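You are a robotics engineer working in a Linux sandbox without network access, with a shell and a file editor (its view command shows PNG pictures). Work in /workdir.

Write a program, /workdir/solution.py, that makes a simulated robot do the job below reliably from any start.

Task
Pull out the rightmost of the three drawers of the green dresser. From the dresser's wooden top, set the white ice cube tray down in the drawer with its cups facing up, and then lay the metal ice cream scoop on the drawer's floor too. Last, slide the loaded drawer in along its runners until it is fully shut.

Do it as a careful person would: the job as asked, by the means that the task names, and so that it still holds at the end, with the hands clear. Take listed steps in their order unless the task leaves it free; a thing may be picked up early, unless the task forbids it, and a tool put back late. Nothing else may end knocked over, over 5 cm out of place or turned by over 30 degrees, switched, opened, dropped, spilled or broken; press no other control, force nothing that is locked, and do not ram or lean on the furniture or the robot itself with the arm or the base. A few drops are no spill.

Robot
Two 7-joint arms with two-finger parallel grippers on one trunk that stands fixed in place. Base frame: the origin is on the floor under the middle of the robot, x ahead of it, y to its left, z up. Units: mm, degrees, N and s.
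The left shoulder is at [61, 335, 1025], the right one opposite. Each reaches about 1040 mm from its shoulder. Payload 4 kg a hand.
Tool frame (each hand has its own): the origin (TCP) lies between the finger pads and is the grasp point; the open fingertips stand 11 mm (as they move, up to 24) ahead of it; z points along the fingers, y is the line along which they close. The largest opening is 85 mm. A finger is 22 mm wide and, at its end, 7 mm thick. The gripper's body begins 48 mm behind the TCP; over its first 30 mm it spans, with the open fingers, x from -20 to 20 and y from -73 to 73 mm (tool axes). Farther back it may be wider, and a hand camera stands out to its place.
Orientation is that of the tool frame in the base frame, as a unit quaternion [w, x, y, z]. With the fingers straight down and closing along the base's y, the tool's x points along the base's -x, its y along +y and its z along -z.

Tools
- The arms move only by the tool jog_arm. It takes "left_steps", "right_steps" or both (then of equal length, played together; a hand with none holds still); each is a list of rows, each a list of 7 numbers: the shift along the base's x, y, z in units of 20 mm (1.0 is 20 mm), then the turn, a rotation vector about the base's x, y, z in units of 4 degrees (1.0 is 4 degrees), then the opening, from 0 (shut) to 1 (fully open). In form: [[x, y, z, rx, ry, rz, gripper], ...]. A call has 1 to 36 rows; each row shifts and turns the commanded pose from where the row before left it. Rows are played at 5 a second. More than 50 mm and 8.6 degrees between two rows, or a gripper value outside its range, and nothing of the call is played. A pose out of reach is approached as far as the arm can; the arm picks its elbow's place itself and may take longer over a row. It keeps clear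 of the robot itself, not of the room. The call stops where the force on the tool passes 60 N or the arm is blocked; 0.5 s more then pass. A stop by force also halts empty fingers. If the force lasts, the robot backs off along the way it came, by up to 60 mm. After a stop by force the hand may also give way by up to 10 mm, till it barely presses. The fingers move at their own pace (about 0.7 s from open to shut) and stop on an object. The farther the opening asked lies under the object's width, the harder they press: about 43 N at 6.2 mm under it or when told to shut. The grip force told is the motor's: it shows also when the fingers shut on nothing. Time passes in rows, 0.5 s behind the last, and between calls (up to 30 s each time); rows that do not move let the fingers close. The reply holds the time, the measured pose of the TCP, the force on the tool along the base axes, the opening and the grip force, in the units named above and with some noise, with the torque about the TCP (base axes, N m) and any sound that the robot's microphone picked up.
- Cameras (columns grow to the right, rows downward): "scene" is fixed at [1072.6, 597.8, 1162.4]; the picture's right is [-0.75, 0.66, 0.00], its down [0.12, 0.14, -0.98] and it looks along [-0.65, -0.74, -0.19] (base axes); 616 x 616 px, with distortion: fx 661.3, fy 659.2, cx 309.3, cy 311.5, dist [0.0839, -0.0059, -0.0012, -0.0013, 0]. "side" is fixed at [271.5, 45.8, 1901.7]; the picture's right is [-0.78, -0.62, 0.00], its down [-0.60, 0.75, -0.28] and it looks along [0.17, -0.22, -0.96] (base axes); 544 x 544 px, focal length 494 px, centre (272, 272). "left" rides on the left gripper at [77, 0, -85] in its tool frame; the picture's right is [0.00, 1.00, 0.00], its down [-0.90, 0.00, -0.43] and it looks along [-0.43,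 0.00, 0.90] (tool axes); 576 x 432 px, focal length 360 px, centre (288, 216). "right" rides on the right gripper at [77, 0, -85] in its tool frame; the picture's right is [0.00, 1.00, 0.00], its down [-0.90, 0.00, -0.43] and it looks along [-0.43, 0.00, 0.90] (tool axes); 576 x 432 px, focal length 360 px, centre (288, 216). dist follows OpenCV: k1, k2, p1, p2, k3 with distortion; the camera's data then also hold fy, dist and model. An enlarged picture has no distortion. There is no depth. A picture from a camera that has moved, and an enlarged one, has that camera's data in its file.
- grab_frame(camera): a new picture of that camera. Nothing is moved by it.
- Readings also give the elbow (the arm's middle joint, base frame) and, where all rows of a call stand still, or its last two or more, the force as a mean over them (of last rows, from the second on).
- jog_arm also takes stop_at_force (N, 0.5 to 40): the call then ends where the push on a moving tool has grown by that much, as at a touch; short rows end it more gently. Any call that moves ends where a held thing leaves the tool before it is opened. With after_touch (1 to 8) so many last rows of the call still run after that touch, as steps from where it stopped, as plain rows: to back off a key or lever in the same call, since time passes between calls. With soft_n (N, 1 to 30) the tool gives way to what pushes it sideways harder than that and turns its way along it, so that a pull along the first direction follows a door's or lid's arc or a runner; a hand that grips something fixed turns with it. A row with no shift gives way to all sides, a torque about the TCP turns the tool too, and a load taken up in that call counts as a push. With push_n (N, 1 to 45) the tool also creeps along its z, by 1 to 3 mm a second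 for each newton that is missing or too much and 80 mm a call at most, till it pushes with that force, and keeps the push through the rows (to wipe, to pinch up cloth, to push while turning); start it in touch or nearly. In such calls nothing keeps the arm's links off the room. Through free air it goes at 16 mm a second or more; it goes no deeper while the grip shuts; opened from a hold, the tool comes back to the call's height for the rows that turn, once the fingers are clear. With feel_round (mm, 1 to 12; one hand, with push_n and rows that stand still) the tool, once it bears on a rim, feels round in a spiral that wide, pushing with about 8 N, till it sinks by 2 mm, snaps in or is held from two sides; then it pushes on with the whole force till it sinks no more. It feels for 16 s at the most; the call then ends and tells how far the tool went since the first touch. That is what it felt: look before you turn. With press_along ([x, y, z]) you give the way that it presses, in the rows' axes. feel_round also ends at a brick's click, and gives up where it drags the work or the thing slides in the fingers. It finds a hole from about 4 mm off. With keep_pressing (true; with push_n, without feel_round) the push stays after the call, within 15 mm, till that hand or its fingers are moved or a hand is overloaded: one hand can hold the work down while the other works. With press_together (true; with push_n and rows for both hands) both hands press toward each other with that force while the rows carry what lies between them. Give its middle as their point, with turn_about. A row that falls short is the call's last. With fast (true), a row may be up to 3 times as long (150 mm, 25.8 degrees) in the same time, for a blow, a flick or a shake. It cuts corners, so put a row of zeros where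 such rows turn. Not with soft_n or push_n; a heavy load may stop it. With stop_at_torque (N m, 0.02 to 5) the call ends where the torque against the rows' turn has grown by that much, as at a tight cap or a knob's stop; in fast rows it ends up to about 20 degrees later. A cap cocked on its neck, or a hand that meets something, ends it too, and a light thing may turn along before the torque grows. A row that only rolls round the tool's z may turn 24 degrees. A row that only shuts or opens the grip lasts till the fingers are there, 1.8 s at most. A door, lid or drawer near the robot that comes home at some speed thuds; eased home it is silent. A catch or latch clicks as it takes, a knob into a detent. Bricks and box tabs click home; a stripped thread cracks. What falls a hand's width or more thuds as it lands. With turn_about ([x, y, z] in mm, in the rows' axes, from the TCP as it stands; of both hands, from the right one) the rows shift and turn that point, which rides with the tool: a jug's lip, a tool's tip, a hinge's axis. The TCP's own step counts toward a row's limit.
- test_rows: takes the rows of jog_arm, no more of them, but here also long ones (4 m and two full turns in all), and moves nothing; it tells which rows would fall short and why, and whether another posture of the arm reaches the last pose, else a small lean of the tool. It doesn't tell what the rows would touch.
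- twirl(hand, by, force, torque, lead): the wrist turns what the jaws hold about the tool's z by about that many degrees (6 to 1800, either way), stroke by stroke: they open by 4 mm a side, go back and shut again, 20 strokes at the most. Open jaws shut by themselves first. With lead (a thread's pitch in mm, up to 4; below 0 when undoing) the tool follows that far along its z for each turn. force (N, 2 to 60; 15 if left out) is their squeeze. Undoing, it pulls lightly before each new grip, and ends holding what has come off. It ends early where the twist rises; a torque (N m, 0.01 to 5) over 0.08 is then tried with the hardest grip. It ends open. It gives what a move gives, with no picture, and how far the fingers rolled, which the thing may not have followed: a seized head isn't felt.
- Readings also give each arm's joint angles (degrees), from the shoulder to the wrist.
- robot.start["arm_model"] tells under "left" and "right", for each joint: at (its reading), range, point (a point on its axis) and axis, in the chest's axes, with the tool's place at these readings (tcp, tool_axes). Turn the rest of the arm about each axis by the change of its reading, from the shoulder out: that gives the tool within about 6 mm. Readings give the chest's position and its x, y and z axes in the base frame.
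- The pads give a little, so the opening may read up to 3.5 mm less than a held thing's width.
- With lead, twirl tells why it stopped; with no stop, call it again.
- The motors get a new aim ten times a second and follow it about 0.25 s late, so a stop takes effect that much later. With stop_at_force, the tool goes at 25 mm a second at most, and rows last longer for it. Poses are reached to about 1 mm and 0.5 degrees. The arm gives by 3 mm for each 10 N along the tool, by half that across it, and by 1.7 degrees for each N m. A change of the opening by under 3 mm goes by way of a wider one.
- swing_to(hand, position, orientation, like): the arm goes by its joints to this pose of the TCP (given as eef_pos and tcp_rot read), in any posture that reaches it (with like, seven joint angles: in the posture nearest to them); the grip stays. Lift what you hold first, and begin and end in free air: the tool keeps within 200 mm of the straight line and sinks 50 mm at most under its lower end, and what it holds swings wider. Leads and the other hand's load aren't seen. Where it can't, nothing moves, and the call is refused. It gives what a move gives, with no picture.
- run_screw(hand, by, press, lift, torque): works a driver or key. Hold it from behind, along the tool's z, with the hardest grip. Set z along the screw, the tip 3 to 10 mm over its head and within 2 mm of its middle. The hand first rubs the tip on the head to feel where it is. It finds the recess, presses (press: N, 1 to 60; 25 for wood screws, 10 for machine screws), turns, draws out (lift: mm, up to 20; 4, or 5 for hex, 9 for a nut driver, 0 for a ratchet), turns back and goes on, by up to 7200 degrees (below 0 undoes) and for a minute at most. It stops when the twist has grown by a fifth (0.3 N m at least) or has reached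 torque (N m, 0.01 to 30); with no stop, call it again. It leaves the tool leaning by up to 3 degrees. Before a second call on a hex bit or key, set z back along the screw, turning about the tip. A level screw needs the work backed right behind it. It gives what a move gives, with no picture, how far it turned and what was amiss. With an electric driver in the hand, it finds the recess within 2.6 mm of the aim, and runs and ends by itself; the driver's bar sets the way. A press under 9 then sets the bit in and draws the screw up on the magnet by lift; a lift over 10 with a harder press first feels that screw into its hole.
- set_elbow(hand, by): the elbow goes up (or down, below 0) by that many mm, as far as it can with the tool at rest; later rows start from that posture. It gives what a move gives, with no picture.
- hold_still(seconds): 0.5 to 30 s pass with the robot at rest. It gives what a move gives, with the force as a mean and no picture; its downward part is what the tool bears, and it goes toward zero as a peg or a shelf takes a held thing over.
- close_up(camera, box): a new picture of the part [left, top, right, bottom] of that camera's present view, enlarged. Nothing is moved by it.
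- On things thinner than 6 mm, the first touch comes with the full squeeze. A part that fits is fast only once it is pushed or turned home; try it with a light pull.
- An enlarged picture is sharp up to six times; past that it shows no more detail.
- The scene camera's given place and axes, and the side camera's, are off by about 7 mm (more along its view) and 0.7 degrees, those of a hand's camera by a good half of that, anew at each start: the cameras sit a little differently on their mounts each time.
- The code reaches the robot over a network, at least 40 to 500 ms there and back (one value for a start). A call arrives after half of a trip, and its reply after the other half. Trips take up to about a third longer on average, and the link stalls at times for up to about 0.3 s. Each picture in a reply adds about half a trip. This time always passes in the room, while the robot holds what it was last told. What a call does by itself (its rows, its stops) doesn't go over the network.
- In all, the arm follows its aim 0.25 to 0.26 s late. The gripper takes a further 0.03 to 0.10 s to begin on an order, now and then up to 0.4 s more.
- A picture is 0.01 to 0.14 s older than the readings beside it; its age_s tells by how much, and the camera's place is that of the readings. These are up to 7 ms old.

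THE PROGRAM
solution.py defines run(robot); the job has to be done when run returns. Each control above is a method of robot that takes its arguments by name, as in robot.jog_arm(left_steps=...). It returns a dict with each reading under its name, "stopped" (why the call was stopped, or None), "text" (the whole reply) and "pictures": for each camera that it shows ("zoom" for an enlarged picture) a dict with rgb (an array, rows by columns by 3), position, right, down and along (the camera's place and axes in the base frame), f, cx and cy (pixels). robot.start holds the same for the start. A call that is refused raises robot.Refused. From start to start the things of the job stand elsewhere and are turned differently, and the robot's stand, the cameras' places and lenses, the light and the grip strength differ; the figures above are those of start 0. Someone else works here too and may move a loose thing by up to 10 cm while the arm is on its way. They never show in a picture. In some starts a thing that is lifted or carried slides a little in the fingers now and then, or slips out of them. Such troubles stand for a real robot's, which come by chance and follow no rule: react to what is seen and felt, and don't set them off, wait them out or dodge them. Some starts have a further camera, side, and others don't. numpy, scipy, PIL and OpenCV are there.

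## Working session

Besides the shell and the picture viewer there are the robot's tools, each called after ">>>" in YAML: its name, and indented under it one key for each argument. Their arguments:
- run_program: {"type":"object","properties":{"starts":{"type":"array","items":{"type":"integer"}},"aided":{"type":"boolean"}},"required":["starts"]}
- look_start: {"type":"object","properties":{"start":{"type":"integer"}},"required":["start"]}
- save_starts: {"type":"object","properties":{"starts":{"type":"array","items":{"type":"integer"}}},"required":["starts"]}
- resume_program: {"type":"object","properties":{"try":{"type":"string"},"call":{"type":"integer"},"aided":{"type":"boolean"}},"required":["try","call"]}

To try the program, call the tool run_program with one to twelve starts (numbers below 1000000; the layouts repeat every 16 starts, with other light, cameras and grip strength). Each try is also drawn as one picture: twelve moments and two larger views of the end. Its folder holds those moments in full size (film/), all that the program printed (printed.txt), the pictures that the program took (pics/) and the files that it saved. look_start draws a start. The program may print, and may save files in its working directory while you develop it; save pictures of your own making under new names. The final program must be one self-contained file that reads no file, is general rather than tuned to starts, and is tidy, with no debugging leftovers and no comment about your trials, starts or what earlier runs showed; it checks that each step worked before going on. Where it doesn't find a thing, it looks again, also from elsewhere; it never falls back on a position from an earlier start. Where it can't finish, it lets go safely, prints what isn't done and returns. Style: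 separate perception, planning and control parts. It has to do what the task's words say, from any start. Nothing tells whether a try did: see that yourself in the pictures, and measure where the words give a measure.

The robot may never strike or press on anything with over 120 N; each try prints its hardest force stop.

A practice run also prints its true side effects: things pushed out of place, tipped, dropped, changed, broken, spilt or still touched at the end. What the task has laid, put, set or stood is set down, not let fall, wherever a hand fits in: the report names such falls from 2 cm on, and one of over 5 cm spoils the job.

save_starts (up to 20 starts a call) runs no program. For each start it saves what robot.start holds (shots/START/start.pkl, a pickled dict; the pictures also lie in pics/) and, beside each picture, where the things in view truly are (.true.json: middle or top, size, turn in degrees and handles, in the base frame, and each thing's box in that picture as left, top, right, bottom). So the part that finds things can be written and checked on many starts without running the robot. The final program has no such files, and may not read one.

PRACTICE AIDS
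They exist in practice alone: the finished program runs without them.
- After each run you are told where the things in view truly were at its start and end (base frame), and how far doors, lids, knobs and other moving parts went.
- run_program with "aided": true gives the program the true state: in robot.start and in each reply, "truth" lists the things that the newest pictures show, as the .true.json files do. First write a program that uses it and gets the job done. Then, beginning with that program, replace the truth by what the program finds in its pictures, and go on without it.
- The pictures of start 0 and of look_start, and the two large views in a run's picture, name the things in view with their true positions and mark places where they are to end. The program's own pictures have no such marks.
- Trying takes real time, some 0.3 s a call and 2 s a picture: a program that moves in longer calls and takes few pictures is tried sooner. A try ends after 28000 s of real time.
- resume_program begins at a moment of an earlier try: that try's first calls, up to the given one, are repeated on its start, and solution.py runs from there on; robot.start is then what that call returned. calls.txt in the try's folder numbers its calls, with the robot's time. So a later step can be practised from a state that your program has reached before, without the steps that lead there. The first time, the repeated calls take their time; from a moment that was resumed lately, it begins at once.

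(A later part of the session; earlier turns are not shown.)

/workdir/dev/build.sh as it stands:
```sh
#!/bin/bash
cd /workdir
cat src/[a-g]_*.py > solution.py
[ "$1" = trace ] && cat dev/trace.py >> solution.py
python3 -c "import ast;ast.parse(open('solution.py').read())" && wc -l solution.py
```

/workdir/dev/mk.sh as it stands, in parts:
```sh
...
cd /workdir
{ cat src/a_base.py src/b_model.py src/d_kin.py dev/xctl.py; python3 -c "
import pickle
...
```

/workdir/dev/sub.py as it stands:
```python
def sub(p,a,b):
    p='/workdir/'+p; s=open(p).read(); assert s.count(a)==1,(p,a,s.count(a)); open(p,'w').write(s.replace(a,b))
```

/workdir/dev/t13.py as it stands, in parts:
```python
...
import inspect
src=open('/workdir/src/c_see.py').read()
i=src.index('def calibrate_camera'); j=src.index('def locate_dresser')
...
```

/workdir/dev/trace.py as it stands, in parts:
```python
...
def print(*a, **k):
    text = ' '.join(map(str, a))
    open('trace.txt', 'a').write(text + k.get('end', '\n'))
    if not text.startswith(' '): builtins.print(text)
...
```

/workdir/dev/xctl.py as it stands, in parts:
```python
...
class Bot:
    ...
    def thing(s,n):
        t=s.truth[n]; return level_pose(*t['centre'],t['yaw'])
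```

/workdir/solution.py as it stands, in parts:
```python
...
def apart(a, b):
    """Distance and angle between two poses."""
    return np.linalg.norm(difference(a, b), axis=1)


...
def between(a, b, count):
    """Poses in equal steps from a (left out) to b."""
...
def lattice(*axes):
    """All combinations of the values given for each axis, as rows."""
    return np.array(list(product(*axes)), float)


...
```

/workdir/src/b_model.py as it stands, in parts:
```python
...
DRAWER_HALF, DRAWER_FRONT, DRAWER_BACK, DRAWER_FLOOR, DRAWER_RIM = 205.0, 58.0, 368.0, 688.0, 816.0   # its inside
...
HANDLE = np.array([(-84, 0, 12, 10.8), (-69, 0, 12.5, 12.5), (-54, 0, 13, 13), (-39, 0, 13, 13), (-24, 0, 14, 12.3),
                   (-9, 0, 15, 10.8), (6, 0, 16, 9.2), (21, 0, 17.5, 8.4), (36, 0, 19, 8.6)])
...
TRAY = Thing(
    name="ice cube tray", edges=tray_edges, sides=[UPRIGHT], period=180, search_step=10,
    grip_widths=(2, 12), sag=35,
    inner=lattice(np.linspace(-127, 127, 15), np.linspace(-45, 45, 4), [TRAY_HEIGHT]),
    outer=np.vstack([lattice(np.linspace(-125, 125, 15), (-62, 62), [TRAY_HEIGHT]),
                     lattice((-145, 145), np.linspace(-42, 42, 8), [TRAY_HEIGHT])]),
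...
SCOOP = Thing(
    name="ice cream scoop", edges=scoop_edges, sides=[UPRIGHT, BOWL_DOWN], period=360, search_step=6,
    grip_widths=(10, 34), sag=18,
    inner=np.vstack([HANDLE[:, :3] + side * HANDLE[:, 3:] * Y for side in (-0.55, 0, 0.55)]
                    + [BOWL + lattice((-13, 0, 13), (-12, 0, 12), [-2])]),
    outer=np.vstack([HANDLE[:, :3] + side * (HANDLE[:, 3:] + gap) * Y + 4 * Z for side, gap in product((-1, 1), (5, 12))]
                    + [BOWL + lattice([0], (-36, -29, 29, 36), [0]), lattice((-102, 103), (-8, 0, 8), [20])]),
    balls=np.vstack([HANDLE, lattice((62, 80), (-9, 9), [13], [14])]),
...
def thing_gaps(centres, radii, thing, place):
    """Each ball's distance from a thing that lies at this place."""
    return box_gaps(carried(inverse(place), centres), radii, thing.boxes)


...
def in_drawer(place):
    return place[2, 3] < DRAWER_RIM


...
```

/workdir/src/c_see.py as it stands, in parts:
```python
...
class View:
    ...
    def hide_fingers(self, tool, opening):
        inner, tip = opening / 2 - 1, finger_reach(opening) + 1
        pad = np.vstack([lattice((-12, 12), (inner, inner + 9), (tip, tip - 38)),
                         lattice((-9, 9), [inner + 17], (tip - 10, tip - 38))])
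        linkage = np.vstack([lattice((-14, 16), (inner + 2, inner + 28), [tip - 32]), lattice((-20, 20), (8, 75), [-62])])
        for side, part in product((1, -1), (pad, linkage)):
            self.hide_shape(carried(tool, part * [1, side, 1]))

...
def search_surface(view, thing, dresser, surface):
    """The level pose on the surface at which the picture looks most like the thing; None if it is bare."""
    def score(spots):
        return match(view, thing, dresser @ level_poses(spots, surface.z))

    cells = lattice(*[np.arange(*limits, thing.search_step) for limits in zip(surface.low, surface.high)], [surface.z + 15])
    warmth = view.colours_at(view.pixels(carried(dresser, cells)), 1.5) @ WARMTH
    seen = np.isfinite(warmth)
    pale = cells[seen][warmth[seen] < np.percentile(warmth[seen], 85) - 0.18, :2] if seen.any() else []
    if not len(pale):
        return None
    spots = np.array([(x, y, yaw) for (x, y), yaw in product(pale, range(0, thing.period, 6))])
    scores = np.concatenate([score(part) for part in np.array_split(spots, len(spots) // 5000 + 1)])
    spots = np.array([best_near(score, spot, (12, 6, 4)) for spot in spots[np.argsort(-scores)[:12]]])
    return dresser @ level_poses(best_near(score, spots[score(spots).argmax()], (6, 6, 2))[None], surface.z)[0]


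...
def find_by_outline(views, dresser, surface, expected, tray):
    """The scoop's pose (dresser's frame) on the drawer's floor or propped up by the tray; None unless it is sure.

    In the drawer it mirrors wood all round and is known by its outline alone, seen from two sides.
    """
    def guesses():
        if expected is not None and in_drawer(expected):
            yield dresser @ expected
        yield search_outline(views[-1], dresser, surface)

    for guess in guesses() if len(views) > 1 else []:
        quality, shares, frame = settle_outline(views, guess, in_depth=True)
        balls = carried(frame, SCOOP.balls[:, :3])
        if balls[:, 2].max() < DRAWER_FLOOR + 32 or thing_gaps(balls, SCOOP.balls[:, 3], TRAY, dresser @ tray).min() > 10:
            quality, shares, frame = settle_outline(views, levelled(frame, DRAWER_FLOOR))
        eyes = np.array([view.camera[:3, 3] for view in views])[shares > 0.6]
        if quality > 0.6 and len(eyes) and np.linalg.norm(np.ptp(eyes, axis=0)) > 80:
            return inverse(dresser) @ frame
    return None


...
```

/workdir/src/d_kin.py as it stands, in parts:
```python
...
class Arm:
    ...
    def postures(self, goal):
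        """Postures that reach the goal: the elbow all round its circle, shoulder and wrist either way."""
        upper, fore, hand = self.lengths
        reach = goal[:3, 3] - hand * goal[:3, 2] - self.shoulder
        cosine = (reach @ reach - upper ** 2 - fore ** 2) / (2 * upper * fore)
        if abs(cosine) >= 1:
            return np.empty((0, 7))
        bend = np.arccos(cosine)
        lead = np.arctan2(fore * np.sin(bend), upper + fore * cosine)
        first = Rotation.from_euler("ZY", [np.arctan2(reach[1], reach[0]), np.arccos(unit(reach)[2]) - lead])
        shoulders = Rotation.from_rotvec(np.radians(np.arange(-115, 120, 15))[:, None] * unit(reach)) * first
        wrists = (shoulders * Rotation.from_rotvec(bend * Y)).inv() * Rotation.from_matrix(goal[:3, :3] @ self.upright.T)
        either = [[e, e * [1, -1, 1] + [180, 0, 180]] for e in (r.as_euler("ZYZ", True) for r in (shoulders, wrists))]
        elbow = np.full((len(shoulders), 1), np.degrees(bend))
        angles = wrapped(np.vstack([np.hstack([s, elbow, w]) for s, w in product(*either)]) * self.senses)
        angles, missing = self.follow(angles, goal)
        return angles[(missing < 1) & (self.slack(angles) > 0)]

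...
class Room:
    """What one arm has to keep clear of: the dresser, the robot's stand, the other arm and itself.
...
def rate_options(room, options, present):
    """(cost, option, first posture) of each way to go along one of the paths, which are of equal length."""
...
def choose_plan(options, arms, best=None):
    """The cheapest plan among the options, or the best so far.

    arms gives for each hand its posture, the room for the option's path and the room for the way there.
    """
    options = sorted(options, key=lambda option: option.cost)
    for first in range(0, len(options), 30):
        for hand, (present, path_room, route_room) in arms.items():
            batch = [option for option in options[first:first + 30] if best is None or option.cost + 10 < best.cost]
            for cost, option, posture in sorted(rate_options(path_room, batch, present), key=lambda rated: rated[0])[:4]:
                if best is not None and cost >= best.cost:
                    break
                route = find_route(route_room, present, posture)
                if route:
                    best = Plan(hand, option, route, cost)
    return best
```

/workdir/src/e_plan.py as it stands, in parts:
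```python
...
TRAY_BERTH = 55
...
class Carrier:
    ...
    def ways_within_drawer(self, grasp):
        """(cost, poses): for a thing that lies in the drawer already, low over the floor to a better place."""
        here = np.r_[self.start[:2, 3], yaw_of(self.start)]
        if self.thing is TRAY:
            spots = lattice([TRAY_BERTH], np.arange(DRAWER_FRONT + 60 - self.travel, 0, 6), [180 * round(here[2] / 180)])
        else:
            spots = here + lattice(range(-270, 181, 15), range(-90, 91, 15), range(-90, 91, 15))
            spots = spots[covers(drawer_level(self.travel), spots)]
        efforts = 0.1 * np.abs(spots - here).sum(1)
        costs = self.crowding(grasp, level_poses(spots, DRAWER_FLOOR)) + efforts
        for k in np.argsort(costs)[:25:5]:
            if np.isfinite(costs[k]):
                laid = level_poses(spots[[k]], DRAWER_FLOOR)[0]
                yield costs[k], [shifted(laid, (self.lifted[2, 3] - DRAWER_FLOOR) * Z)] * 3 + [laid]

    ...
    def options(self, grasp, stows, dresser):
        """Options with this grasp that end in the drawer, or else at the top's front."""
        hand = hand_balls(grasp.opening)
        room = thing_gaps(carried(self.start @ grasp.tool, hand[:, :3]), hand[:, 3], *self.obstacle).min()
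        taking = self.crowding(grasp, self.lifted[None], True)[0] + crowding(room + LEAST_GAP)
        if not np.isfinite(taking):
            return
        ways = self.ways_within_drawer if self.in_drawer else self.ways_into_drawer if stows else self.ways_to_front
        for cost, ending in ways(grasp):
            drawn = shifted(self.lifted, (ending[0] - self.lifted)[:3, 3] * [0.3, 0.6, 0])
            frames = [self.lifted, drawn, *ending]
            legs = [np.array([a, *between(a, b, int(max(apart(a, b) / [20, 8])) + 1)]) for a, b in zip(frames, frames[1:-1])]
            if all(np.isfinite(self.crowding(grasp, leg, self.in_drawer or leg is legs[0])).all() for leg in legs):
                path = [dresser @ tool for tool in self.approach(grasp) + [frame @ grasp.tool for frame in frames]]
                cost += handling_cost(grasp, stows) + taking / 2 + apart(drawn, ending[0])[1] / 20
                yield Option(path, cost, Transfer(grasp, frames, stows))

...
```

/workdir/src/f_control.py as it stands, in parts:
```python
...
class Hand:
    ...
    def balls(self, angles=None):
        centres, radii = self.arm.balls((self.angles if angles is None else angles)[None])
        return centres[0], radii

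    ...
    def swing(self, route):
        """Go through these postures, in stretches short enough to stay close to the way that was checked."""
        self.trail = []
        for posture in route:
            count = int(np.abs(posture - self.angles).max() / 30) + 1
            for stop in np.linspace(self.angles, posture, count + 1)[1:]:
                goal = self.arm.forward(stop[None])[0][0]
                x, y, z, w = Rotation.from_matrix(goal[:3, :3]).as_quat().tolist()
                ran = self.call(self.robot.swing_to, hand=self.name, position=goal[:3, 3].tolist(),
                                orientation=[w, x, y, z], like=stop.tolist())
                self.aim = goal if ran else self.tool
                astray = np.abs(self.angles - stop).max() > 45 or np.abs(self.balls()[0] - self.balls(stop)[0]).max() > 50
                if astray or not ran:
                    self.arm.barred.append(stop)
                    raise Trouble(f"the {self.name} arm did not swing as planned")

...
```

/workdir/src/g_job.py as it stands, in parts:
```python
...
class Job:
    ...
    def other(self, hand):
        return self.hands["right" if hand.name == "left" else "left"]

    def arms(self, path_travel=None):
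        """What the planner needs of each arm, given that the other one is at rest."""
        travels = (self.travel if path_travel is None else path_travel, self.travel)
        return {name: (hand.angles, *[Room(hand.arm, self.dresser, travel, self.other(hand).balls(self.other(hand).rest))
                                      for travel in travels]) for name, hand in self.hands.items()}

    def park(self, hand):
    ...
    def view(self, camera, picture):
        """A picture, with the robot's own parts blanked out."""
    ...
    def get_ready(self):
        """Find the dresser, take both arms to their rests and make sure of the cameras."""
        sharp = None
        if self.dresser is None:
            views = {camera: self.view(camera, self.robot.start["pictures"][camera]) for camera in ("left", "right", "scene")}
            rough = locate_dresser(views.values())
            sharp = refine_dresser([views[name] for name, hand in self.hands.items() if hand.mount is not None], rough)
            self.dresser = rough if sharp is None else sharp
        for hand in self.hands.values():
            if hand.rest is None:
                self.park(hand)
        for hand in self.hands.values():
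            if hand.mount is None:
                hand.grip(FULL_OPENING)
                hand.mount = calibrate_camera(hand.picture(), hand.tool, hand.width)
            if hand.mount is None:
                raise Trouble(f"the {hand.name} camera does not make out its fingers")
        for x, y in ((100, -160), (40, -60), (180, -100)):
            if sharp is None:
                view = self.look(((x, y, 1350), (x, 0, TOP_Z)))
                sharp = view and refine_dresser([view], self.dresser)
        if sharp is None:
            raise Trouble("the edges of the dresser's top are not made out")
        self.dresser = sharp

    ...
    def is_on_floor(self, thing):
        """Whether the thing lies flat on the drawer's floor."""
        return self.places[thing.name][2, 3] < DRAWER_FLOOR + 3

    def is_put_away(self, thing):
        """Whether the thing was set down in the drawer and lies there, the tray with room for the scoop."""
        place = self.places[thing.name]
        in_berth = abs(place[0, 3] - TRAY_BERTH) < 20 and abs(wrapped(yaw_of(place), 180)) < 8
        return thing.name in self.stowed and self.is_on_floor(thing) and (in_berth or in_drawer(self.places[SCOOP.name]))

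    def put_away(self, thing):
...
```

```bash
cd /workdir/dev && cat > tidy1.py <<'EOF'
from sub import sub
sub('src/b_model.py', """    outer=np.vstack([HANDLE[:, :3] + side * (HANDLE[:, 3:] + gap) * Y + 4 * Z for side, gap in product((-1, 1), (5, 12))]
""", """    outer=np.vstack([HANDLE[:, :3] + side * (HANDLE[:, 3:] + gap) * Y + 4 * Z for side in (-1, 1) for gap in (5, 12)]
""")
sub('src/c_see.py', """        linkage = np.vstack([lattice((-14, 16), (inner + 2, inner + 28), [tip - 32]), lattice((-20, 20), (8, 75), [-62])])
""", """        linkage = np.vstack([lattice((-14, 16), (inner + 2, inner + 28), [tip - 32]),
                             lattice((-20, 20), (8, 75), [-62])])
""")
sub('src/c_see.py', """    cells = lattice(*[np.arange(*limits, thing.search_step) for limits in zip(surface.low, surface.high)], [surface.z + 15])
""", """    cells = lattice(*map(np.arange, surface.low, surface.high, [thing.search_step] * 2), [surface.z + 15])
""")
sub('src/c_see.py', """        if balls[:, 2].max() < DRAWER_FLOOR + 32 or thing_gaps(balls, SCOOP.balls[:, 3], TRAY, dresser @ tray).min() > 10:
""", """        off_tray = thing_gaps(balls, SCOOP.balls[:, 3], TRAY, dresser @ tray).min() > 10
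        if off_tray or balls[:, 2].max() < DRAWER_FLOOR + 32:
""")
sub('src/d_kin.py', """        wrists = (shoulders * Rotation.from_rotvec(bend * Y)).inv() * Rotation.from_matrix(goal[:3, :3] @ self.upright.T)
""", """        forearms = shoulders * Rotation.from_rotvec(bend * Y)
        wrists = forearms.inv() * Rotation.from_matrix(goal[:3, :3] @ self.upright.T)
""")
sub('src/d_kin.py', """            for cost, option, posture in sorted(rate_options(path_room, batch, present), key=lambda rated: rated[0])[:4]:
""", """            ways = sorted(rate_options(path_room, batch, present), key=lambda way: way[0])
            for cost, option, posture in ways[:4]:
""")
sub('src/e_plan.py', """            spots = lattice([TRAY_BERTH], np.arange(DRAWER_FRONT + 60 - self.travel, 0, 6), [180 * round(here[2] / 180)])
""", """            depths = np.arange(DRAWER_FRONT + 60 - self.travel, 0, 6)
            spots = lattice([TRAY_BERTH], depths, [180 * round(here[2] / 180)])
""")
sub('src/e_plan.py', """            legs = [np.array([a, *between(a, b, int(max(apart(a, b) / [20, 8])) + 1)]) for a, b in zip(frames, frames[1:-1])]
""", """            legs = [np.array([a, *between(a, b, int(max(apart(a, b) / [20, 8])) + 1)])
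                    for a, b in zip(frames, frames[1:-1])]
""")
sub('src/f_control.py', """                astray = np.abs(self.angles - stop).max() > 45 or np.abs(self.balls()[0] - self.balls(stop)[0]).max() > 50
                if astray or not ran:
""", """                astray = np.abs(self.balls()[0] - self.balls(stop)[0]).max() > 50
                if astray or np.abs(self.angles - stop).max() > 45 or not ran:
""")
sub('src/g_job.py', """        return {name: (hand.angles, *[Room(hand.arm, self.dresser, travel, self.other(hand).balls(self.other(hand).rest))
                                      for travel in travels]) for name, hand in self.hands.items()}
""", """        resting = {name: self.other(hand).balls(self.other(hand).rest) for name, hand in self.hands.items()}
        return {name: (hand.angles, *[Room(hand.arm, self.dresser, travel, resting[name]) for travel in travels])
                for name, hand in self.hands.items()}
""")
sub('src/g_job.py', """            views = {camera: self.view(camera, self.robot.start["pictures"][camera]) for camera in ("left", "right", "scene")}
""", """            pictures = self.robot.start["pictures"]
            views = {camera: self.view(camera, pictures[camera]) for camera in ("left", "right", "scene")}
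""")
sub('src/g_job.py', """        return thing.name in self.stowed and self.is_on_floor(thing) and (in_berth or in_drawer(self.places[SCOOP.name]))
""", """        leaves_room = in_berth or in_drawer(self.places[SCOOP.name])
        return thing.name in self.stowed and self.is_on_floor(thing) and leaves_room
""")
EOF
cp -r ../src ../src_bak_pre_tidy && python3 tidy1.py && ./build.sh && awk 'length>120' ../solution.py | wc -l && python3 -c "import sys; sys.path.insert(0,'/workdir'); import solution; print('ok')"
```

```text
1541 solution.py
0
ok
```

>>> run_program:
  starts: [200,201,202,203,204,205,206,207,208,209,210,211]

```text
start 200: the program ran to its end; ended at 331 s after 125 calls; force stops 0; side effects: none; picture: runs/025_start200/film.png
truly, at the start (base frame, mm): right dresser drawer middle [653.0, -214.0, 736.0], slid to 0.0 (shut 0.0, open 280.0); ice cube tray middle [689.0, -358.0, 936.0], turned 176.0 degrees; ice cream scoop middle [766.0, -3.0, 933.0], turned 127.0 degrees; honey jar middle [704.0, -421.0, 1307.0], turned -135.0 degrees; lid middle [704.0, -421.0, 1351.0], turned -135.0 degrees
truly, at the end (base frame, mm): right dresser drawer middle [653.0, -214.0, 736.0], slid to 0.0 (shut 0.0, open 280.0); ice cube tray middle [628.0, -262.0, 704.0], turned -135.0 degrees; ice cream scoop middle [801.0, -197.0, 701.0], turned 135.0 degrees
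truly, parts that move: right dresser drawer slides from 0 (shut) to 280 (open) mm: 0 at the start, 0 to 267 on the way, 0 at the end; right dresser door turns from 0 (shut) to 100 (open) degrees: 0 at the start, 0 to 0 on the way, 0 at the end; middle dresser drawer slides from 0 (shut) to 280 (open) mm: 0 at the start, 0 to 0 on the way, 0 at the end
The job is done.

start 201: the program ran to its end; ended at 577 s after 235 calls; force stops 0; side effects: none; picture: runs/025_start201/film.png
truly, at the start (base frame, mm): right dresser drawer middle [653.0, -285.0, 736.0], slid to 0.0 (shut 0.0, open 280.0); ice cube tray middle [708.0, -415.0, 936.0], turned -116.0 degrees; ice cream scoop middle [841.0, -39.0, 933.0], turned -161.0 degrees; honey jar middle [704.0, -491.0, 1307.0], turned -135.0 degrees; lid middle [704.0, -491.0, 1351.0], turned -135.0 degrees
truly, at the end (base frame, mm): right dresser drawer middle [653.0, -285.0, 736.0], slid to 0.0 (shut 0.0, open 280.0); ice cube tray middle [622.0, -337.0, 704.0], turned -135.0 degrees; ice cream scoop middle [800.0, -267.0, 701.0], turned 135.0 degrees
truly, parts that move: right dresser drawer slides from 0 (shut) to 280 (open) mm: 0 at the start, 0 to 267 on the way, 0 at the end; right dresser door turns from 0 (shut) to 100 (open) degrees: 0 at the start, 0 to 0 on the way, 0 at the end; sugar jar lid turns from 0 (shut) to 115 (open) degrees: -0 at the start, -0 to -0 on the way, -0 at the end; sugar jar clip turns from 0 (shut) to 80 (open) degrees: -0 at the start, -0 to -0 on the way, -0 at the end; middle dresser drawer slides from 0 (shut) to 280 (open) mm: 0 at the start, 0 to 0 on the way, 0 at the end
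Trouble: the ice cream scoop slipped out of the fingers
Trouble: the ice cream scoop slipped out of the fingers
Trouble: the ice cream scoop slipped out of the fingers
The job is done.

start 202: the program ran to its end; ended at 442 s after 167 calls; force stops 0; side effects: none; picture: runs/025_start202/film.png
truly, at the start (base frame, mm): right dresser drawer middle [582.0, -214.0, 736.0], slid to 0.0 (shut 0.0, open 280.0); ice cube tray middle [558.0, -361.0, 936.0], turned -177.0 degrees; ice cream scoop middle [735.0, -112.0, 933.0], turned 101.0 degrees; honey jar middle [633.0, -421.0, 1307.0], turned -135.0 degrees; lid middle [633.0, -421.0, 1351.0], turned -135.0 degrees
truly, at the end (base frame, mm): right dresser drawer middle [582.0, -214.0, 736.0], slid to 0.0 (shut 0.0, open 280.0); ice cube tray middle [546.0, -256.0, 704.0], turned -135.0 degrees; ice cream scoop middle [694.0, -126.0, 701.0], turned -45.0 degrees; honey jar middle [633.0, -421.0, 1307.0], turned -135.0 degrees; lid middle [633.0, -421.0, 1351.0], turned -135.0 degrees
truly, parts that move: right dresser drawer slides from 0 (shut) to 280 (open) mm: 0 at the start, 0 to 225.5 on the way, 0 at the end; right dresser door turns from 0 (shut) to 100 (open) degrees: 0 at the start, 0 to 0 on the way, 0 at the end; middle dresser drawer slides from 0 (shut) to 280 (open) mm: 0 at the start, 0 to 0 on the way, 0 at the end
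Trouble: the ice cube tray is not where it was
The job is done.

start 203: the program ran to its end; ended at 400 s after 146 calls; force stops 0; side effects: none; picture: runs/025_start203/film.png
truly, at the start (base frame, mm): right dresser drawer middle [688.0, -179.0, 736.0], slid to 0.0 (shut 0.0, open 280.0); ice cube tray middle [759.0, -263.0, 936.0], turned -36.0 degrees; ice cream scoop middle [889.0, -80.0, 933.0], turned -32.0 degrees; honey jar middle [739.0, -385.0, 1307.0], turned -135.0 degrees; lid middle [739.0, -385.0, 1351.0], turned -135.0 degrees
truly, at the end (base frame, mm): right dresser drawer middle [688.0, -179.0, 736.0], slid to 0.0 (shut 0.0, open 280.0); ice cube tray middle [659.0, -232.0, 704.0], turned 45.0 degrees; ice cream scoop middle [799.0, -92.0, 701.0], turned -45.0 degrees
truly, parts that move: right dresser drawer slides from 0 (shut) to 280 (open) mm: 0 at the start, 0 to 270.4 on the way, 0 at the end; right dresser door turns from 0 (shut) to 100 (open) degrees: 0 at the start, 0 to 0 on the way, 0 at the end; sugar jar lid turns from 0 (shut) to 115 (open) degrees: -0 at the start, -0 to -0 on the way, -0 at the end; middle dresser drawer slides from 0 (shut) to 280 (open) mm: 0 at the start, 0 to 0 on the way, 0 at the end
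The job is done.

start 204: the program ran to its end; ended at 704 s after 240 calls; force stops 0; side effects: none; picture: runs/025_start204/film.png
truly, at the start (base frame, mm): right dresser drawer middle [617.0, -250.0, 736.0], slid to 0.0 (shut 0.0, open 280.0); ice cube tray middle [745.0, -377.0, 936.0], turned 40.0 degrees; ice cream scoop middle [708.0, -47.0, 933.0], turned 100.0 degrees; honey jar middle [668.0, -456.0, 1307.0], turned -135.0 degrees; lid middle [668.0, -456.0, 1351.0], turned -135.0 degrees
truly, at the end (base frame, mm): right dresser drawer middle [617.0, -250.0, 736.0], slid to 0.0 (shut 0.0, open 280.0); ice cube tray middle [591.0, -297.0, 704.0], turned 45.0 degrees; ice cream scoop middle [764.0, -228.0, 701.0], turned 135.0 degrees; honey jar middle [668.0, -456.0, 1307.0], turned -135.0 degrees; lid middle [668.0, -456.0, 1351.0], turned -135.0 degrees
truly, parts that move: right dresser drawer slides from 0 (shut) to 280 (open) mm: 0 at the start, 0 to 267.9 on the way, 0 at the end; right dresser door turns from 0 (shut) to 100 (open) degrees: 0 at the start, 0 to 0 on the way, 0 at the end; middle dresser drawer slides from 0 (shut) to 280 (open) mm: 0 at the start, 0 to 0 on the way, 0 at the end
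Trouble: the right hand was held up
Trouble: the right hand was held up
Trouble: the right hand was held up
Trouble: the right hand was held up
Trouble: the right hand was held up
The job is done.

start 205: the program ran to its end; ended at 358 s after 127 calls; force stops 0; side effects: none; picture: runs/025_start205/film.png
truly, at the start (base frame, mm): right dresser drawer middle [653.0, -214.0, 736.0], slid to 0.0 (shut 0.0, open 280.0); ice cube tray middle [674.0, -324.0, 936.0], turned 122.0 degrees; ice cream scoop middle [863.0, 93.0, 933.0], turned 151.0 degrees; honey jar middle [704.0, -421.0, 1307.0], turned -135.0 degrees; lid middle [704.0, -421.0, 1351.0], turned -135.0 degrees
truly, at the end (base frame, mm): right dresser drawer middle [653.0, -214.0, 736.0], slid to 0.0 (shut 0.0, open 280.0); ice cube tray middle [627.0, -264.0, 704.0], turned 45.0 degrees; ice cream scoop middle [808.0, -194.0, 701.0], turned 134.0 degrees
truly, parts that move: right dresser drawer slides from 0 (shut) to 280 (open) mm: 0 at the start, 0 to 270.4 on the way, 0 at the end; right dresser door turns from 0 (shut) to 100 (open) degrees: 0 at the start, 0 to 0 on the way, 0 at the end; sugar jar lid turns from 0 (shut) to 115 (open) degrees: -0 at the start, -0 to -0 on the way, -0 at the end; middle dresser drawer slides from 0 (shut) to 280 (open) mm: 0 at the start, 0 to 0 on the way, 0 at the end; sugar jar clip turns from 0 (shut) to 80 (open) degrees: -0 at the start, -0 to -0 on the way, -0 at the end
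The job is done.

start 206: the program ran to its end; ended at 352 s after 122 calls; force stops 0; side effects: none; picture: runs/025_start206/film.png
truly, at the start (base frame, mm): right dresser drawer middle [688.0, -250.0, 736.0], slid to 0.0 (shut 0.0, open 280.0); ice cube tray middle [663.0, -341.0, 936.0], turned -116.0 degrees; ice cream scoop middle [816.0, -198.0, 933.0], turned 144.0 degrees; honey jar middle [739.0, -456.0, 1307.0], turned -135.0 degrees
truly, at the end (base frame, mm): right dresser drawer middle [688.0, -250.0, 736.0], slid to 0.0 (shut 0.0, open 280.0); ice cube tray middle [690.0, -328.0, 704.0], turned -135.0 degrees; ice cream scoop middle [780.0, -168.0, 701.0], turned -46.0 degrees
truly, parts that move: right dresser drawer slides from 0 (shut) to 280 (open) mm: 0 at the start, 0 to 266.5 on the way, 0 at the end; right dresser door turns from 0 (shut) to 100 (open) degrees: 0 at the start, 0 to 0 on the way, 0 at the end
The job is done.

start 207: the program ran to its end; ended at 458 s after 159 calls; force stops 0; side effects: none; picture: runs/025_start207/film.png
truly, at the start (base frame, mm): right dresser drawer middle [688.0, -179.0, 736.0], slid to 0.0 (shut 0.0, open 280.0); ice cube tray middle [720.0, -348.0, 936.0], turned 56.0 degrees; ice cream scoop middle [678.0, -117.0, 933.0], turned -177.0 degrees
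truly, at the end (base frame, mm): right dresser drawer middle [688.0, -179.0, 736.0], slid to -0.0 (shut 0.0, open 280.0); ice cube tray middle [685.0, -258.0, 704.0], turned 45.0 degrees; ice cream scoop middle [779.0, -97.0, 701.0], turned -46.0 degrees
truly, parts that move: right dresser drawer slides from 0 (shut) to 280 (open) mm: 0 at the start, 0 to 268.5 on the way, -0 at the end; right dresser door turns from 0 (shut) to 100 (open) degrees: 0 at the start, 0 to 0 on the way, 0 at the end
Trouble: the ice cream scoop slipped out of the fingers
The job is done.

start 208: the program ran to its end; ended at 294 s after 97 calls; force stops 0; side effects: none; picture: runs/025_start208/film.png
truly, at the start (base frame, mm): right dresser drawer middle [653.0, -285.0, 736.0], slid to 0.0 (shut 0.0, open 280.0); ice cube tray middle [565.0, -425.0, 936.0], turned 133.0 degrees; ice cream scoop middle [721.0, -211.0, 933.0], turned 75.0 degrees; honey jar middle [704.0, -491.0, 1307.0], turned -135.0 degrees; lid middle [704.0, -491.0, 1351.0], turned -135.0 degrees
truly, at the end (base frame, mm): right dresser drawer middle [653.0, -285.0, 736.0], slid to 0.0 (shut 0.0, open 280.0); ice cube tray middle [625.0, -336.0, 704.0], turned 45.0 degrees; ice cream scoop middle [786.0, -218.0, 701.0], turned 134.0 degrees
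truly, parts that move: right dresser drawer slides from 0 (shut) to 280 (open) mm: 0 at the start, 0 to 267.4 on the way, 0 at the end; right dresser door turns from 0 (shut) to 100 (open) degrees: 0 at the start, 0 to 0 on the way, 0 at the end
The job is done.

start 209: the program ran to its end; ended at 326 s after 119 calls; force stops 0; side effects: none; picture: runs/025_start209/film.png
truly, at the start (base frame, mm): right dresser drawer middle [617.0, -179.0, 736.0], slid to 0.0 (shut 0.0, open 280.0); ice cube tray middle [659.0, -284.0, 936.0], turned -139.0 degrees; ice cream scoop middle [713.0, -11.0, 933.0], turned -174.0 degrees; honey jar middle [668.0, -385.0, 1307.0], turned -135.0 degrees; lid middle [668.0, -385.0, 1351.0], turned -135.0 degrees
truly, at the end (base frame, mm): right dresser drawer middle [617.0, -179.0, 736.0], slid to 0.0 (shut 0.0, open 280.0); ice cube tray middle [586.0, -230.0, 704.0], turned -135.0 degrees; ice cream scoop middle [763.0, -160.0, 701.0], turned 136.0 degrees; honey jar middle [668.0, -385.0, 1307.0], turned -135.0 degrees
truly, parts that move: right dresser drawer slides from 0 (shut) to 280 (open) mm: 0 at the start, 0 to 269.4 on the way, 0 at the end; right dresser door turns from 0 (shut) to 100 (open) degrees: 0 at the start, 0 to 0 on the way, 0 at the end; middle dresser drawer slides from 0 (shut) to 280 (open) mm: 0 at the start, 0 to 0 on the way, 0 at the end
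The job is done.

start 210: the program ran to its end; ended at 446 s after 166 calls; force stops 0; side effects: none; picture: runs/025_start210/film.png
truly, at the start (base frame, mm): right dresser drawer middle [582.0, -214.0, 736.0], slid to 0.0 (shut 0.0, open 280.0); ice cube tray middle [583.0, -281.0, 936.0], turned 44.0 degrees; ice cream scoop middle [617.0, -40.0, 933.0], turned -146.0 degrees; honey jar middle [633.0, -421.0, 1307.0], turned -135.0 degrees; lid middle [633.0, -421.0, 1351.0], turned -135.0 degrees
truly, at the end (base frame, mm): right dresser drawer middle [582.0, -214.0, 736.0], slid to 0.0 (shut 0.0, open 280.0); ice cube tray middle [546.0, -256.0, 704.0], turned 45.0 degrees; ice cream scoop middle [690.0, -124.0, 701.0], turned -46.0 degrees; honey jar middle [633.0, -421.0, 1307.0], turned -135.0 degrees; lid middle [633.0, -421.0, 1351.0], turned -135.0 degrees
truly, parts that move: right dresser drawer slides from 0 (shut) to 280 (open) mm: 0 at the start, 0 to 226.1 on the way, 0 at the end; right dresser door turns from 0 (shut) to 100 (open) degrees: 0 at the start, 0 to 0 on the way, 0 at the end; middle dresser drawer slides from 0 (shut) to 280 (open) mm: 0 at the start, 0 to 0 on the way, 0 at the end
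Trouble: the ice cube tray is not where it was
The job is done.

start 211: the program ran to its end; ended at 412 s after 136 calls; force stops 0; side effects: none; picture: runs/025_start211/film.png
truly, at the start (base frame, mm): right dresser drawer middle [653.0, -144.0, 736.0], slid to 0.0 (shut 0.0, open 280.0); ice cube tray middle [709.0, -148.0, 936.0], turned 155.0 degrees; ice cream scoop middle [829.0, 154.0, 933.0], turned 35.0 degrees; honey jar middle [704.0, -350.0, 1307.0], turned -135.0 degrees
truly, at the end (base frame, mm): right dresser drawer middle [653.0, -144.0, 736.0], slid to 0.0 (shut 0.0, open 280.0); ice cube tray middle [623.0, -194.0, 704.0], turned -135.0 degrees; ice cream scoop middle [761.0, -51.0, 701.0], turned 135.0 degrees
truly, parts that move: right dresser drawer slides from 0 (shut) to 280 (open) mm: 0 at the start, 0 to 267.6 on the way, 0 at the end; right dresser door turns from 0 (shut) to 100 (open) degrees: 0 at the start, 0 to 0 on the way, 0 at the end; sugar jar lid turns from 0 (shut) to 115 (open) degrees: -0 at the start, -0 to -0 on the way, -0 at the end; middle dresser drawer slides from 0 (shut) to 280 (open) mm: 0 at the start, 0 to 0 on the way, 0 at the end
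Trouble: the ice cream scoop slipped out of the fingers
The job is done.
```

```bash
cd /workdir/runs/025_start204 && ls && cat printed.txt && wc -l calls.txt && cut -c1-200 calls.txt | sed -n 1,240p | grep -n -i -E "stop|touch" | head -5; sed -n 1,5p calls.txt | cut -c1-300; ls pics | head -60 | tr '\n' ' '
```

```text
calls.txt
film
film.png
pics
printed.txt
solution.py
Trouble: the right hand was held up
Trouble: the right hand was held up
Trouble: the right hand was held up
Trouble: the right hand was held up
Trouble: the right hand was held up
The job is done.
240 calls.txt
1 4.6 s swing_to
2 6.9 s swing_to
3 9.5 s swing_to
4 11.9 s swing_to
5 14.6 s swing_to
000_left.json 000_left.png 000_right.json 000_right.png 000_scene.json 000_scene.png 000_side.json 000_side.png 013_left.json 013_left.png 025_left.json 025_left.png 033_left.json 033_left.png 034_left.json 034_left.png 045_right.json 045_right.png 048_right.json 048_right.png 065_right.json 065_right.png 072_left.json 072_left.png 078_right.json 078_right.png 081_right.json 081_right.png 089_right.json 089_right.png 090_right.json 090_right.png 097_left.json 097_left.png 105_right.json 105_right.png 108_right.json 108_right.png 116_right.json 116_right.png 117_right.json 117_right.png 123_left.json 123_left.png 130_right.json 130_right.png 132_right.json 132_right.png 140_right.json 140_right.png 146_left.json 146_left.png 147_left.json 147_left.png 154_right.json 154_right.png 156_right.json 156_right.png 164_right.json 164_right.png 
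```

View /workdir/runs/025_start204/film.png

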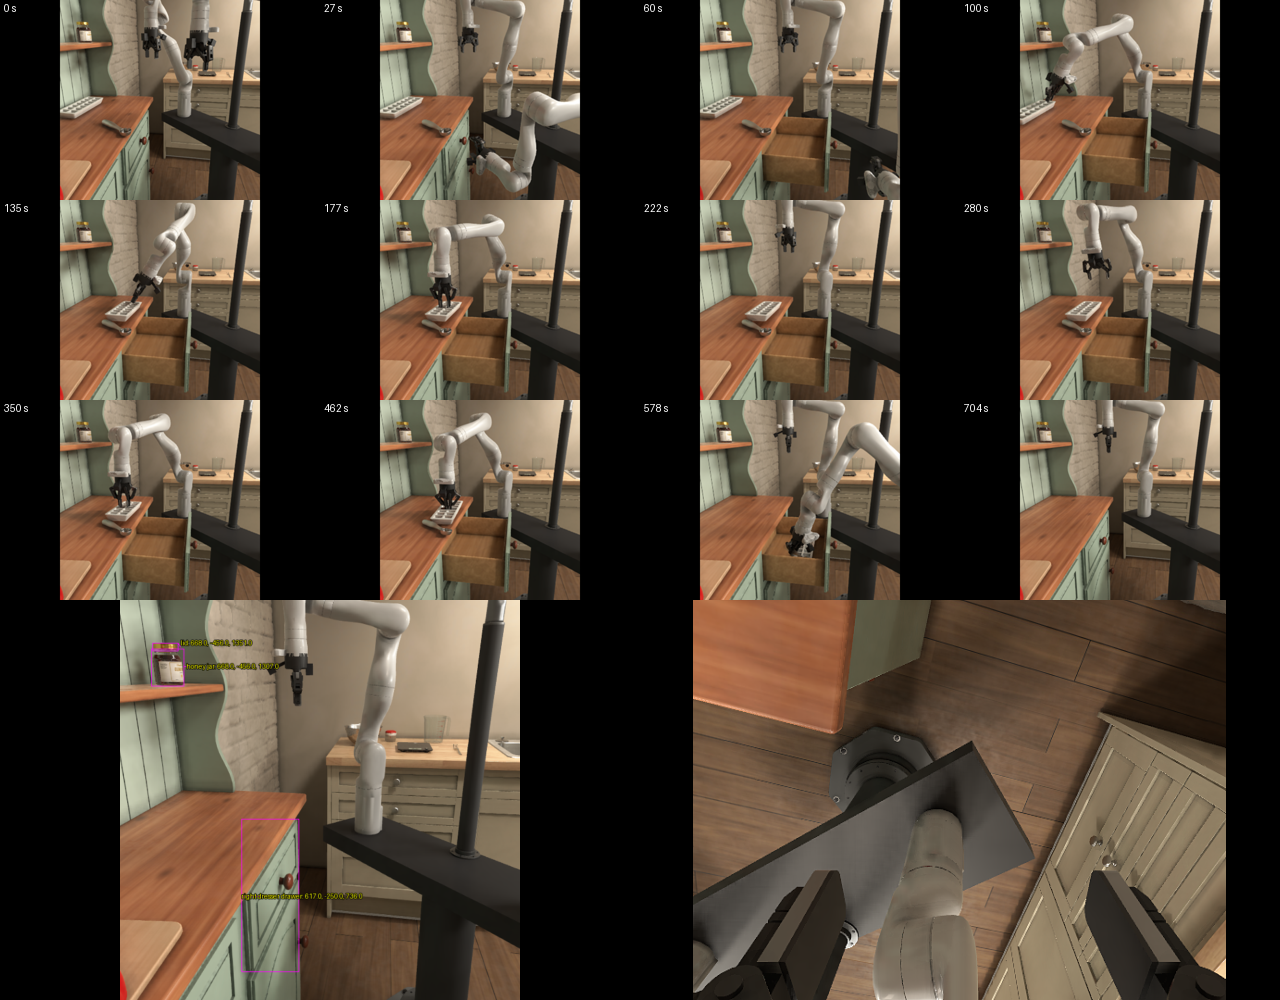

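```bash
cd /workdir && sed -n 72,135p runs/025_start204/calls.txt | tr '\n' ';' ; echo; dev/build.sh trace
```

```text
72 205.2 s swing_to;73 208.8 s swing_to;74 209.3 s grab_frame;75 218.2 s swing_to;76 221.6 s swing_to;77 223.6 s swing_to;78 226.3 s swing_to;79 228.2 s swing_to;80 228.8 s grab_frame;81 235.5 s jog_arm;82 236.1 s grab_frame;83 239.1 s jog_arm;84 240.7 s jog_arm;85 242.1 s jog_arm;86 244.5 s jog_arm;87 246.7 s jog_arm;88 248.4 s jog_arm;89 248.9 s grab_frame;90 251.2 s grab_frame;91 255.4 s swing_to;92 258.0 s swing_to;93 260.8 s swing_to;94 264.4 s swing_to;95 264.9 s grab_frame;96 272.2 s swing_to;97 274.7 s swing_to;98 276.7 s swing_to;99 279.5 s swing_to;100 281.5 s swing_to;101 282.0 s grab_frame;102 289.2 s jog_arm;103 289.7 s grab_frame;104 293.4 s jog_arm;105 294.9 s jog_arm;106 296.1 s jog_arm;107 298.6 s jog_arm;108 300.9 s jog_arm;109 302.7 s jog_arm;110 303.2 s grab_frame;111 308.9 s swing_to;112 311.6 s swing_to;113 314.9 s swing_to;114 317.8 s swing_to;115 318.4 s grab_frame;116 321.4 s grab_frame;117 328.0 s swing_to;118 331.3 s swing_to;119 334.1 s swing_to;120 336.2 s swing_to;121 338.1 s swing_to;122 338.7 s grab_frame;123 345.4 s jog_arm;124 346.0 s grab_frame;125 349.2 s jog_arm;126 350.9 s jog_arm;127 352.2 s jog_arm;128 354.9 s jog_arm;129 357.0 s jog_arm;130 359.1 s jog_arm;131 359.6 s grab_frame;132 362.1 s grab_frame;133 367.1 s swing_to;134 369.6 s swing_to;135 372.9 s swing_to;
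1613 solution.py
```

View /workdir/runs/025_start204/pics/081_right.png

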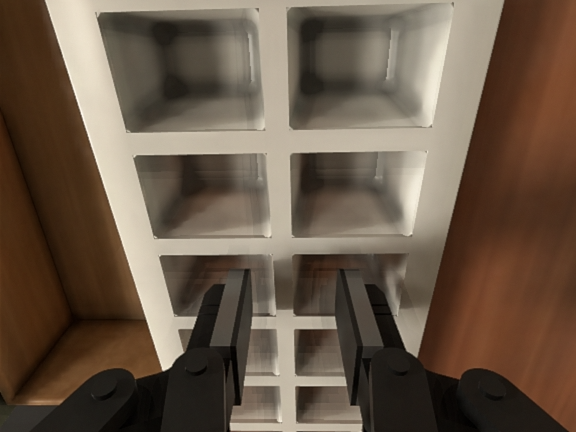

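>>> run_program:
  starts: [204]
  aided: true

```text
start 204: the program ran to its end; ended at 600 s after 195 calls; force stops 0; side effects: none; picture: runs/026_start204/film.png
truly, at the start (base frame, mm): right dresser drawer middle [617.0, -250.0, 736.0], slid to 0.0 (shut 0.0, open 280.0); ice cube tray middle [745.0, -377.0, 936.0], turned 40.0 degrees; ice cream scoop middle [708.0, -47.0, 933.0], turned 100.0 degrees; honey jar middle [668.0, -456.0, 1307.0], turned -135.0 degrees; lid middle [668.0, -456.0, 1351.0], turned -135.0 degrees
truly, at the end (base frame, mm): right dresser drawer middle [617.0, -250.0, 736.0], slid to 0.0 (shut 0.0, open 280.0); ice cube tray middle [592.0, -297.0, 704.0], turned 45.0 degrees; ice cream scoop middle [796.0, -229.0, 701.0], turned -45.0 degrees; honey jar middle [668.0, -456.0, 1307.0], turned -135.0 degrees; lid middle [668.0, -456.0, 1351.0], turned -135.0 degrees
truly, parts that move: right dresser drawer slides from 0 (shut) to 280 (open) mm: 0 at the start, 0 to 267.8 on the way, 0 at the end; right dresser door turns from 0 (shut) to 100 (open) degrees: 0 at the start, 0 to 0 on the way, 0 at the end; middle dresser drawer slides from 0 (shut) to 280 (open) mm: 0 at the start, 0 to 0 on the way, 0 at the end
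Trouble: the ice cube tray is not where it was
Trouble: the ice cream scoop slipped out of the fingers
The job is done.
```

```bash
cd /workdir && wc -l solution.py && tail -3 solution.py && ls runs | tail -3 && ls runs/025_start204/pics | grep png | tr '\n' ' ' && sed -n 45,75p runs/025_start204/calls.txt | tr '\n' ';'; echo; cat runs/025_start204/pics/081_right.json; echo; grep -n -E "PLAN|SHORT|spot" runs/026_start204/trace.txt | cut -c1-220 | head -40
```

```text
1613 solution.py
    pickle.dump({k: robot.start[k] for k in ('arm_model', 'chest position', 'chest axes')}, open('model.pkl', 'wb'))
    try: _run(_Proxy(robot))
    except Exception: print('CRASH', traceback.format_exc())
025_start210
025_start211
026_start204
000_left.png 000_right.png 000_scene.png 000_side.png 013_left.png 025_left.png 033_left.png 034_left.png 045_right.png 048_right.png 065_right.png 072_left.png 078_right.png 081_right.png 089_right.png 090_right.png 097_left.png 105_right.png 108_right.png 116_right.png 117_right.png 123_left.png 130_right.png 132_right.png 140_right.png 146_left.png 147_left.png 154_right.png 156_right.png 164_right.png 165_right.png 171_left.png 178_right.png 180_right.png 188_right.png 189_right.png 194_left.png 201_right.png 203_right.png 224_right.png 232_left.png 235_left.png 254_left.png 259_left.png 263_left.png 272_left.png 281_left.png 45 134.5 s jog_arm;46 138.1 s jog_arm;47 139.9 s jog_arm;48 140.4 s grab_frame;49 145.1 s swing_to;50 147.4 s swing_to;51 150.8 s swing_to;52 153.7 s swing_to;53 154.3 s grab_frame;54 161.3 s swing_to;55 164.6 s swing_to;56 167.1 s swing_to;57 169.6 s swing_to;58 170.2 s grab_frame;59 176.3 s jog_arm;60 176.8 s grab_frame;61 180.6 s jog_arm;62 182.1 s jog_arm;63 183.4 s jog_arm;64 185.9 s jog_arm;65 188.1 s jog_arm;66 189.9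 s jog_arm;67 190.5 s grab_frame;68 193.5 s grab_frame;69 198.4 s swing_to;70 200.7 s swing_to;71 202.8 s swing_to;72 205.2 s swing_to;73 208.8 s swing_to;74 209.3 s grab_frame;75 218.2 s swing_to;
{"position": [656.1, -114.7, 1069.6], "right": [0.6972, -0.7169, -0.004], "down": [-0.6449, -0.6297, 0.4331], "along": [-0.3129, -0.2993, -0.9014], "f": 359.6, "cx": 288.0, "cy": 216.0, "age_s": 0.036}
25:      spot  tray inside=False -> [  1.6 328.9 920.  174.7] (cpu 2)
30:      spot scoop inside=False -> [-205.9   71.3  920.  -124.8]
31:      PLAN right cost 84 stage g27 tcp[-18.  28.] lean[ -0. -30.] closing x entry[ 20.  80. 962. 180.] goal[ 20.  80. 920. 180.]
40:      spot  tray inside=False -> [  2.7 332.  920.  175.1]
47:      spot  tray inside=False -> None (cpu 2)
65:      spot  tray inside=False -> [-85.7 336.8 920.  174.8] (cpu 4)
71:      spot scoop inside=False -> [-206.    71.6  920.  -124.8]
72:      PLAN right cost 87 stage g27 tcp[-18.  28.] lean[ -0. -30.] closing x entry[ 20.  80. 962. 180.] goal[ 20.  80. 920. 180.]
81:      spot  tray inside=False -> [-84.6 339.5 920.  175.1]
88:      spot  tray inside=False -> [-84.3 339.5 920.  174.7]
97:  [62] t185 r [ 38.4  54.3 956.8] F[-0.5 -0.6  0.2] w4.5 stopped in row 13 (right hand): the force on the tool changed by as much as was asked; the commanded pose now lies on the row's li move SHORT off[8.2 0.3]
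108:      spot  tray inside=False -> [  21.2   81.4  920.  -179.6] (cpu 2)
109:      PLAN right cost 11 DRAWER g0 tcp[0. 0.] lean[-0.  0.] closing y entry[  25.  -102.8  730.   180. ] goal[  55.  -102.8  688.   180. ] (cpu 3)
117:      spot  tray inside=False -> [  22.7   80.5  920.  -179.6]
124:      spot  tray inside=False -> [  22.6   80.2  920.  -179.5]
133:  [81] t249 r [  54.2 -102.5  728.3] F[-0.5  0.3  0.2] w4.6 stopped in row 11 (right hand): the force on the tool changed by as much as was asked; the commanded pose now lies on the row's li move SHORT off[15.3  0.2]
136:  [84] t257 r [  54.3 -102.3  756.2] F[ 0.2 -0.2  0.4] w29.9  move SHORT off[7.9 0.6]
147:      spot  tray inside=True -> [  55.  -102.6  688.  -179.7]
148:      PLAN right cost 62 DRAWER g10 tcp[-25.   3.] lean[  0. -10.] closing y entry[-140.  -102.8  730.  -110. ] goal[-140.  -108.8  688.   -90. ]
156:      spot scoop inside=False -> [-204.2   73.1  920.  -124.9] (cpu 3)
163:      spot scoop inside=False -> [-204.7   72.3  920.  -125.1] (cpu 2)
167:  [100] t306 r [-187.4   90.4  981.6] F[-0.3 -0.8 -0.2] w0.1 stopped in row 4 (right hand): the held thing left the tool; the commanded pose is now the measured one move SHORT off[10.6  0.2]
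185:      spot  tray inside=True -> [  50.7 -103.2  688.  -179.9] (cpu 4)
196:      spot scoop inside=False -> [-206.2   72.9  920.  -124.7] (cpu 3)
197:      PLAN right cost 65 stage g10 tcp[-25.   3.] lean[  0. -10.] closing y entry[ 20.  80. 962. 180.] goal[ 20.  80. 920. 180.] (cpu 3)
206:      spot scoop inside=False -> [-204.2   74.6  920.  -124.7] (cpu 3)
213:      spot scoop inside=False -> [-204.5   74.1  920.  -124.8] (cpu 3)
222:  [133] t399 r [ 45.5  76.2 950.6] F[0.4 0.1 0.4] w27.1 stopped in row 13 (right hand): the force on the tool changed by as much as was asked; the commanded pose now lies on the row's li move SHORT off[8.5 0.2]
233:      spot scoop inside=False -> [ 22.9  80.5 920.  179.8] (cpu 2)
234:      PLAN right cost 94 DRAWER g12 tcp[-29.  -3.] lean[12. 10.] closing y entry[-110.   -72.8  730.   150. ] goal[-140.    -6.8  688.    90. ] (cpu 3)
242:      spot scoop inside=False -> [ 22.   80.2 920.  179. ] (cpu 2)
249:      spot scoop inside=False -> [ 21.2  79.9 920.  179.2] (cpu 2)
258:  [156] t478 r [-136.8  -34.9  720.3] F[0.  0.5 0.7] w27.4 stopped in row 13 (right hand): the force on the tool changed by as much as was asked; the commanded pose now lies on the row's li move SHORT off[8.8 0.3]
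285:      spot scoop inside=True -> [-140.8   -5.2  688.    89.7] (cpu 12)
295:  [188] t583 l [ -1.1   0.3 760.1] F[-0.7  0.4  1.8] w43.7 stopped in row 25 (left hand): the force on the tool changed by as much as was asked; the commanded pose now lies on the row's lin move SHORT off[16.7  0.7]
```

>>> save_starts:
  starts: [204]

```text
shots/204: start.pkl, pics/000_scene.true.json, pics/000_right.true.json, pics/000_left.true.json, pics/000_side.true.json
```

```bash
cd /workdir && dev/build.sh && ls dev | tr '\n' ' ' && grep -n "dresser" runs/026_start204/trace.txt | head -3 && ls runs/026_start204 | head -20 | tr '\n' ' '
```

```text
1541 solution.py
build.sh cache.py cal.pkl cases.pkl data.py dr.py drop.py drop2.py e1.py e2.py e3.py e4.py e5.py e6.py e7.py e8.py geo.py k1.py k2.py k3.py k4.py k5.py k6.py k7.py k8.py kin0.py lib.py lk.py m_left.png m_right.png m_scene.png m_side.png mk.sh mkdrop.sh mkresume.py mont.py mounts.pkl o.png o2.png p1.py p2.py p3.py p4.py raw.py rows.pkl s0.py s1.py s10.py s2.py s3.py s4.py s5.py s6.py s7.py s8.py s9.py sub.py summ.py t1.py t10.py t11.py t12.py t13.py t14.py t15.py t16.py t17.py t2.py t3.py t4.py t5.py t6.py t7.py t8.py t9.py tidy1.py tr.py trace.py x1.py x2.py x3.py x4.py x5.py xctl.py xlib.py 3:      dresser [ 511.2 -142.9    0.  -134.7] (cpu 4)
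calls.txt film film.png look010.pkl look018.pkl look024.pkl look025.pkl look033.pkl look035.pkl look040.pkl look046.pkl look047.pkl look053.pkl look055.pkl look067.pkl look070.pkl look072.pkl look090.pkl look094.pkl look096.pkl 
```

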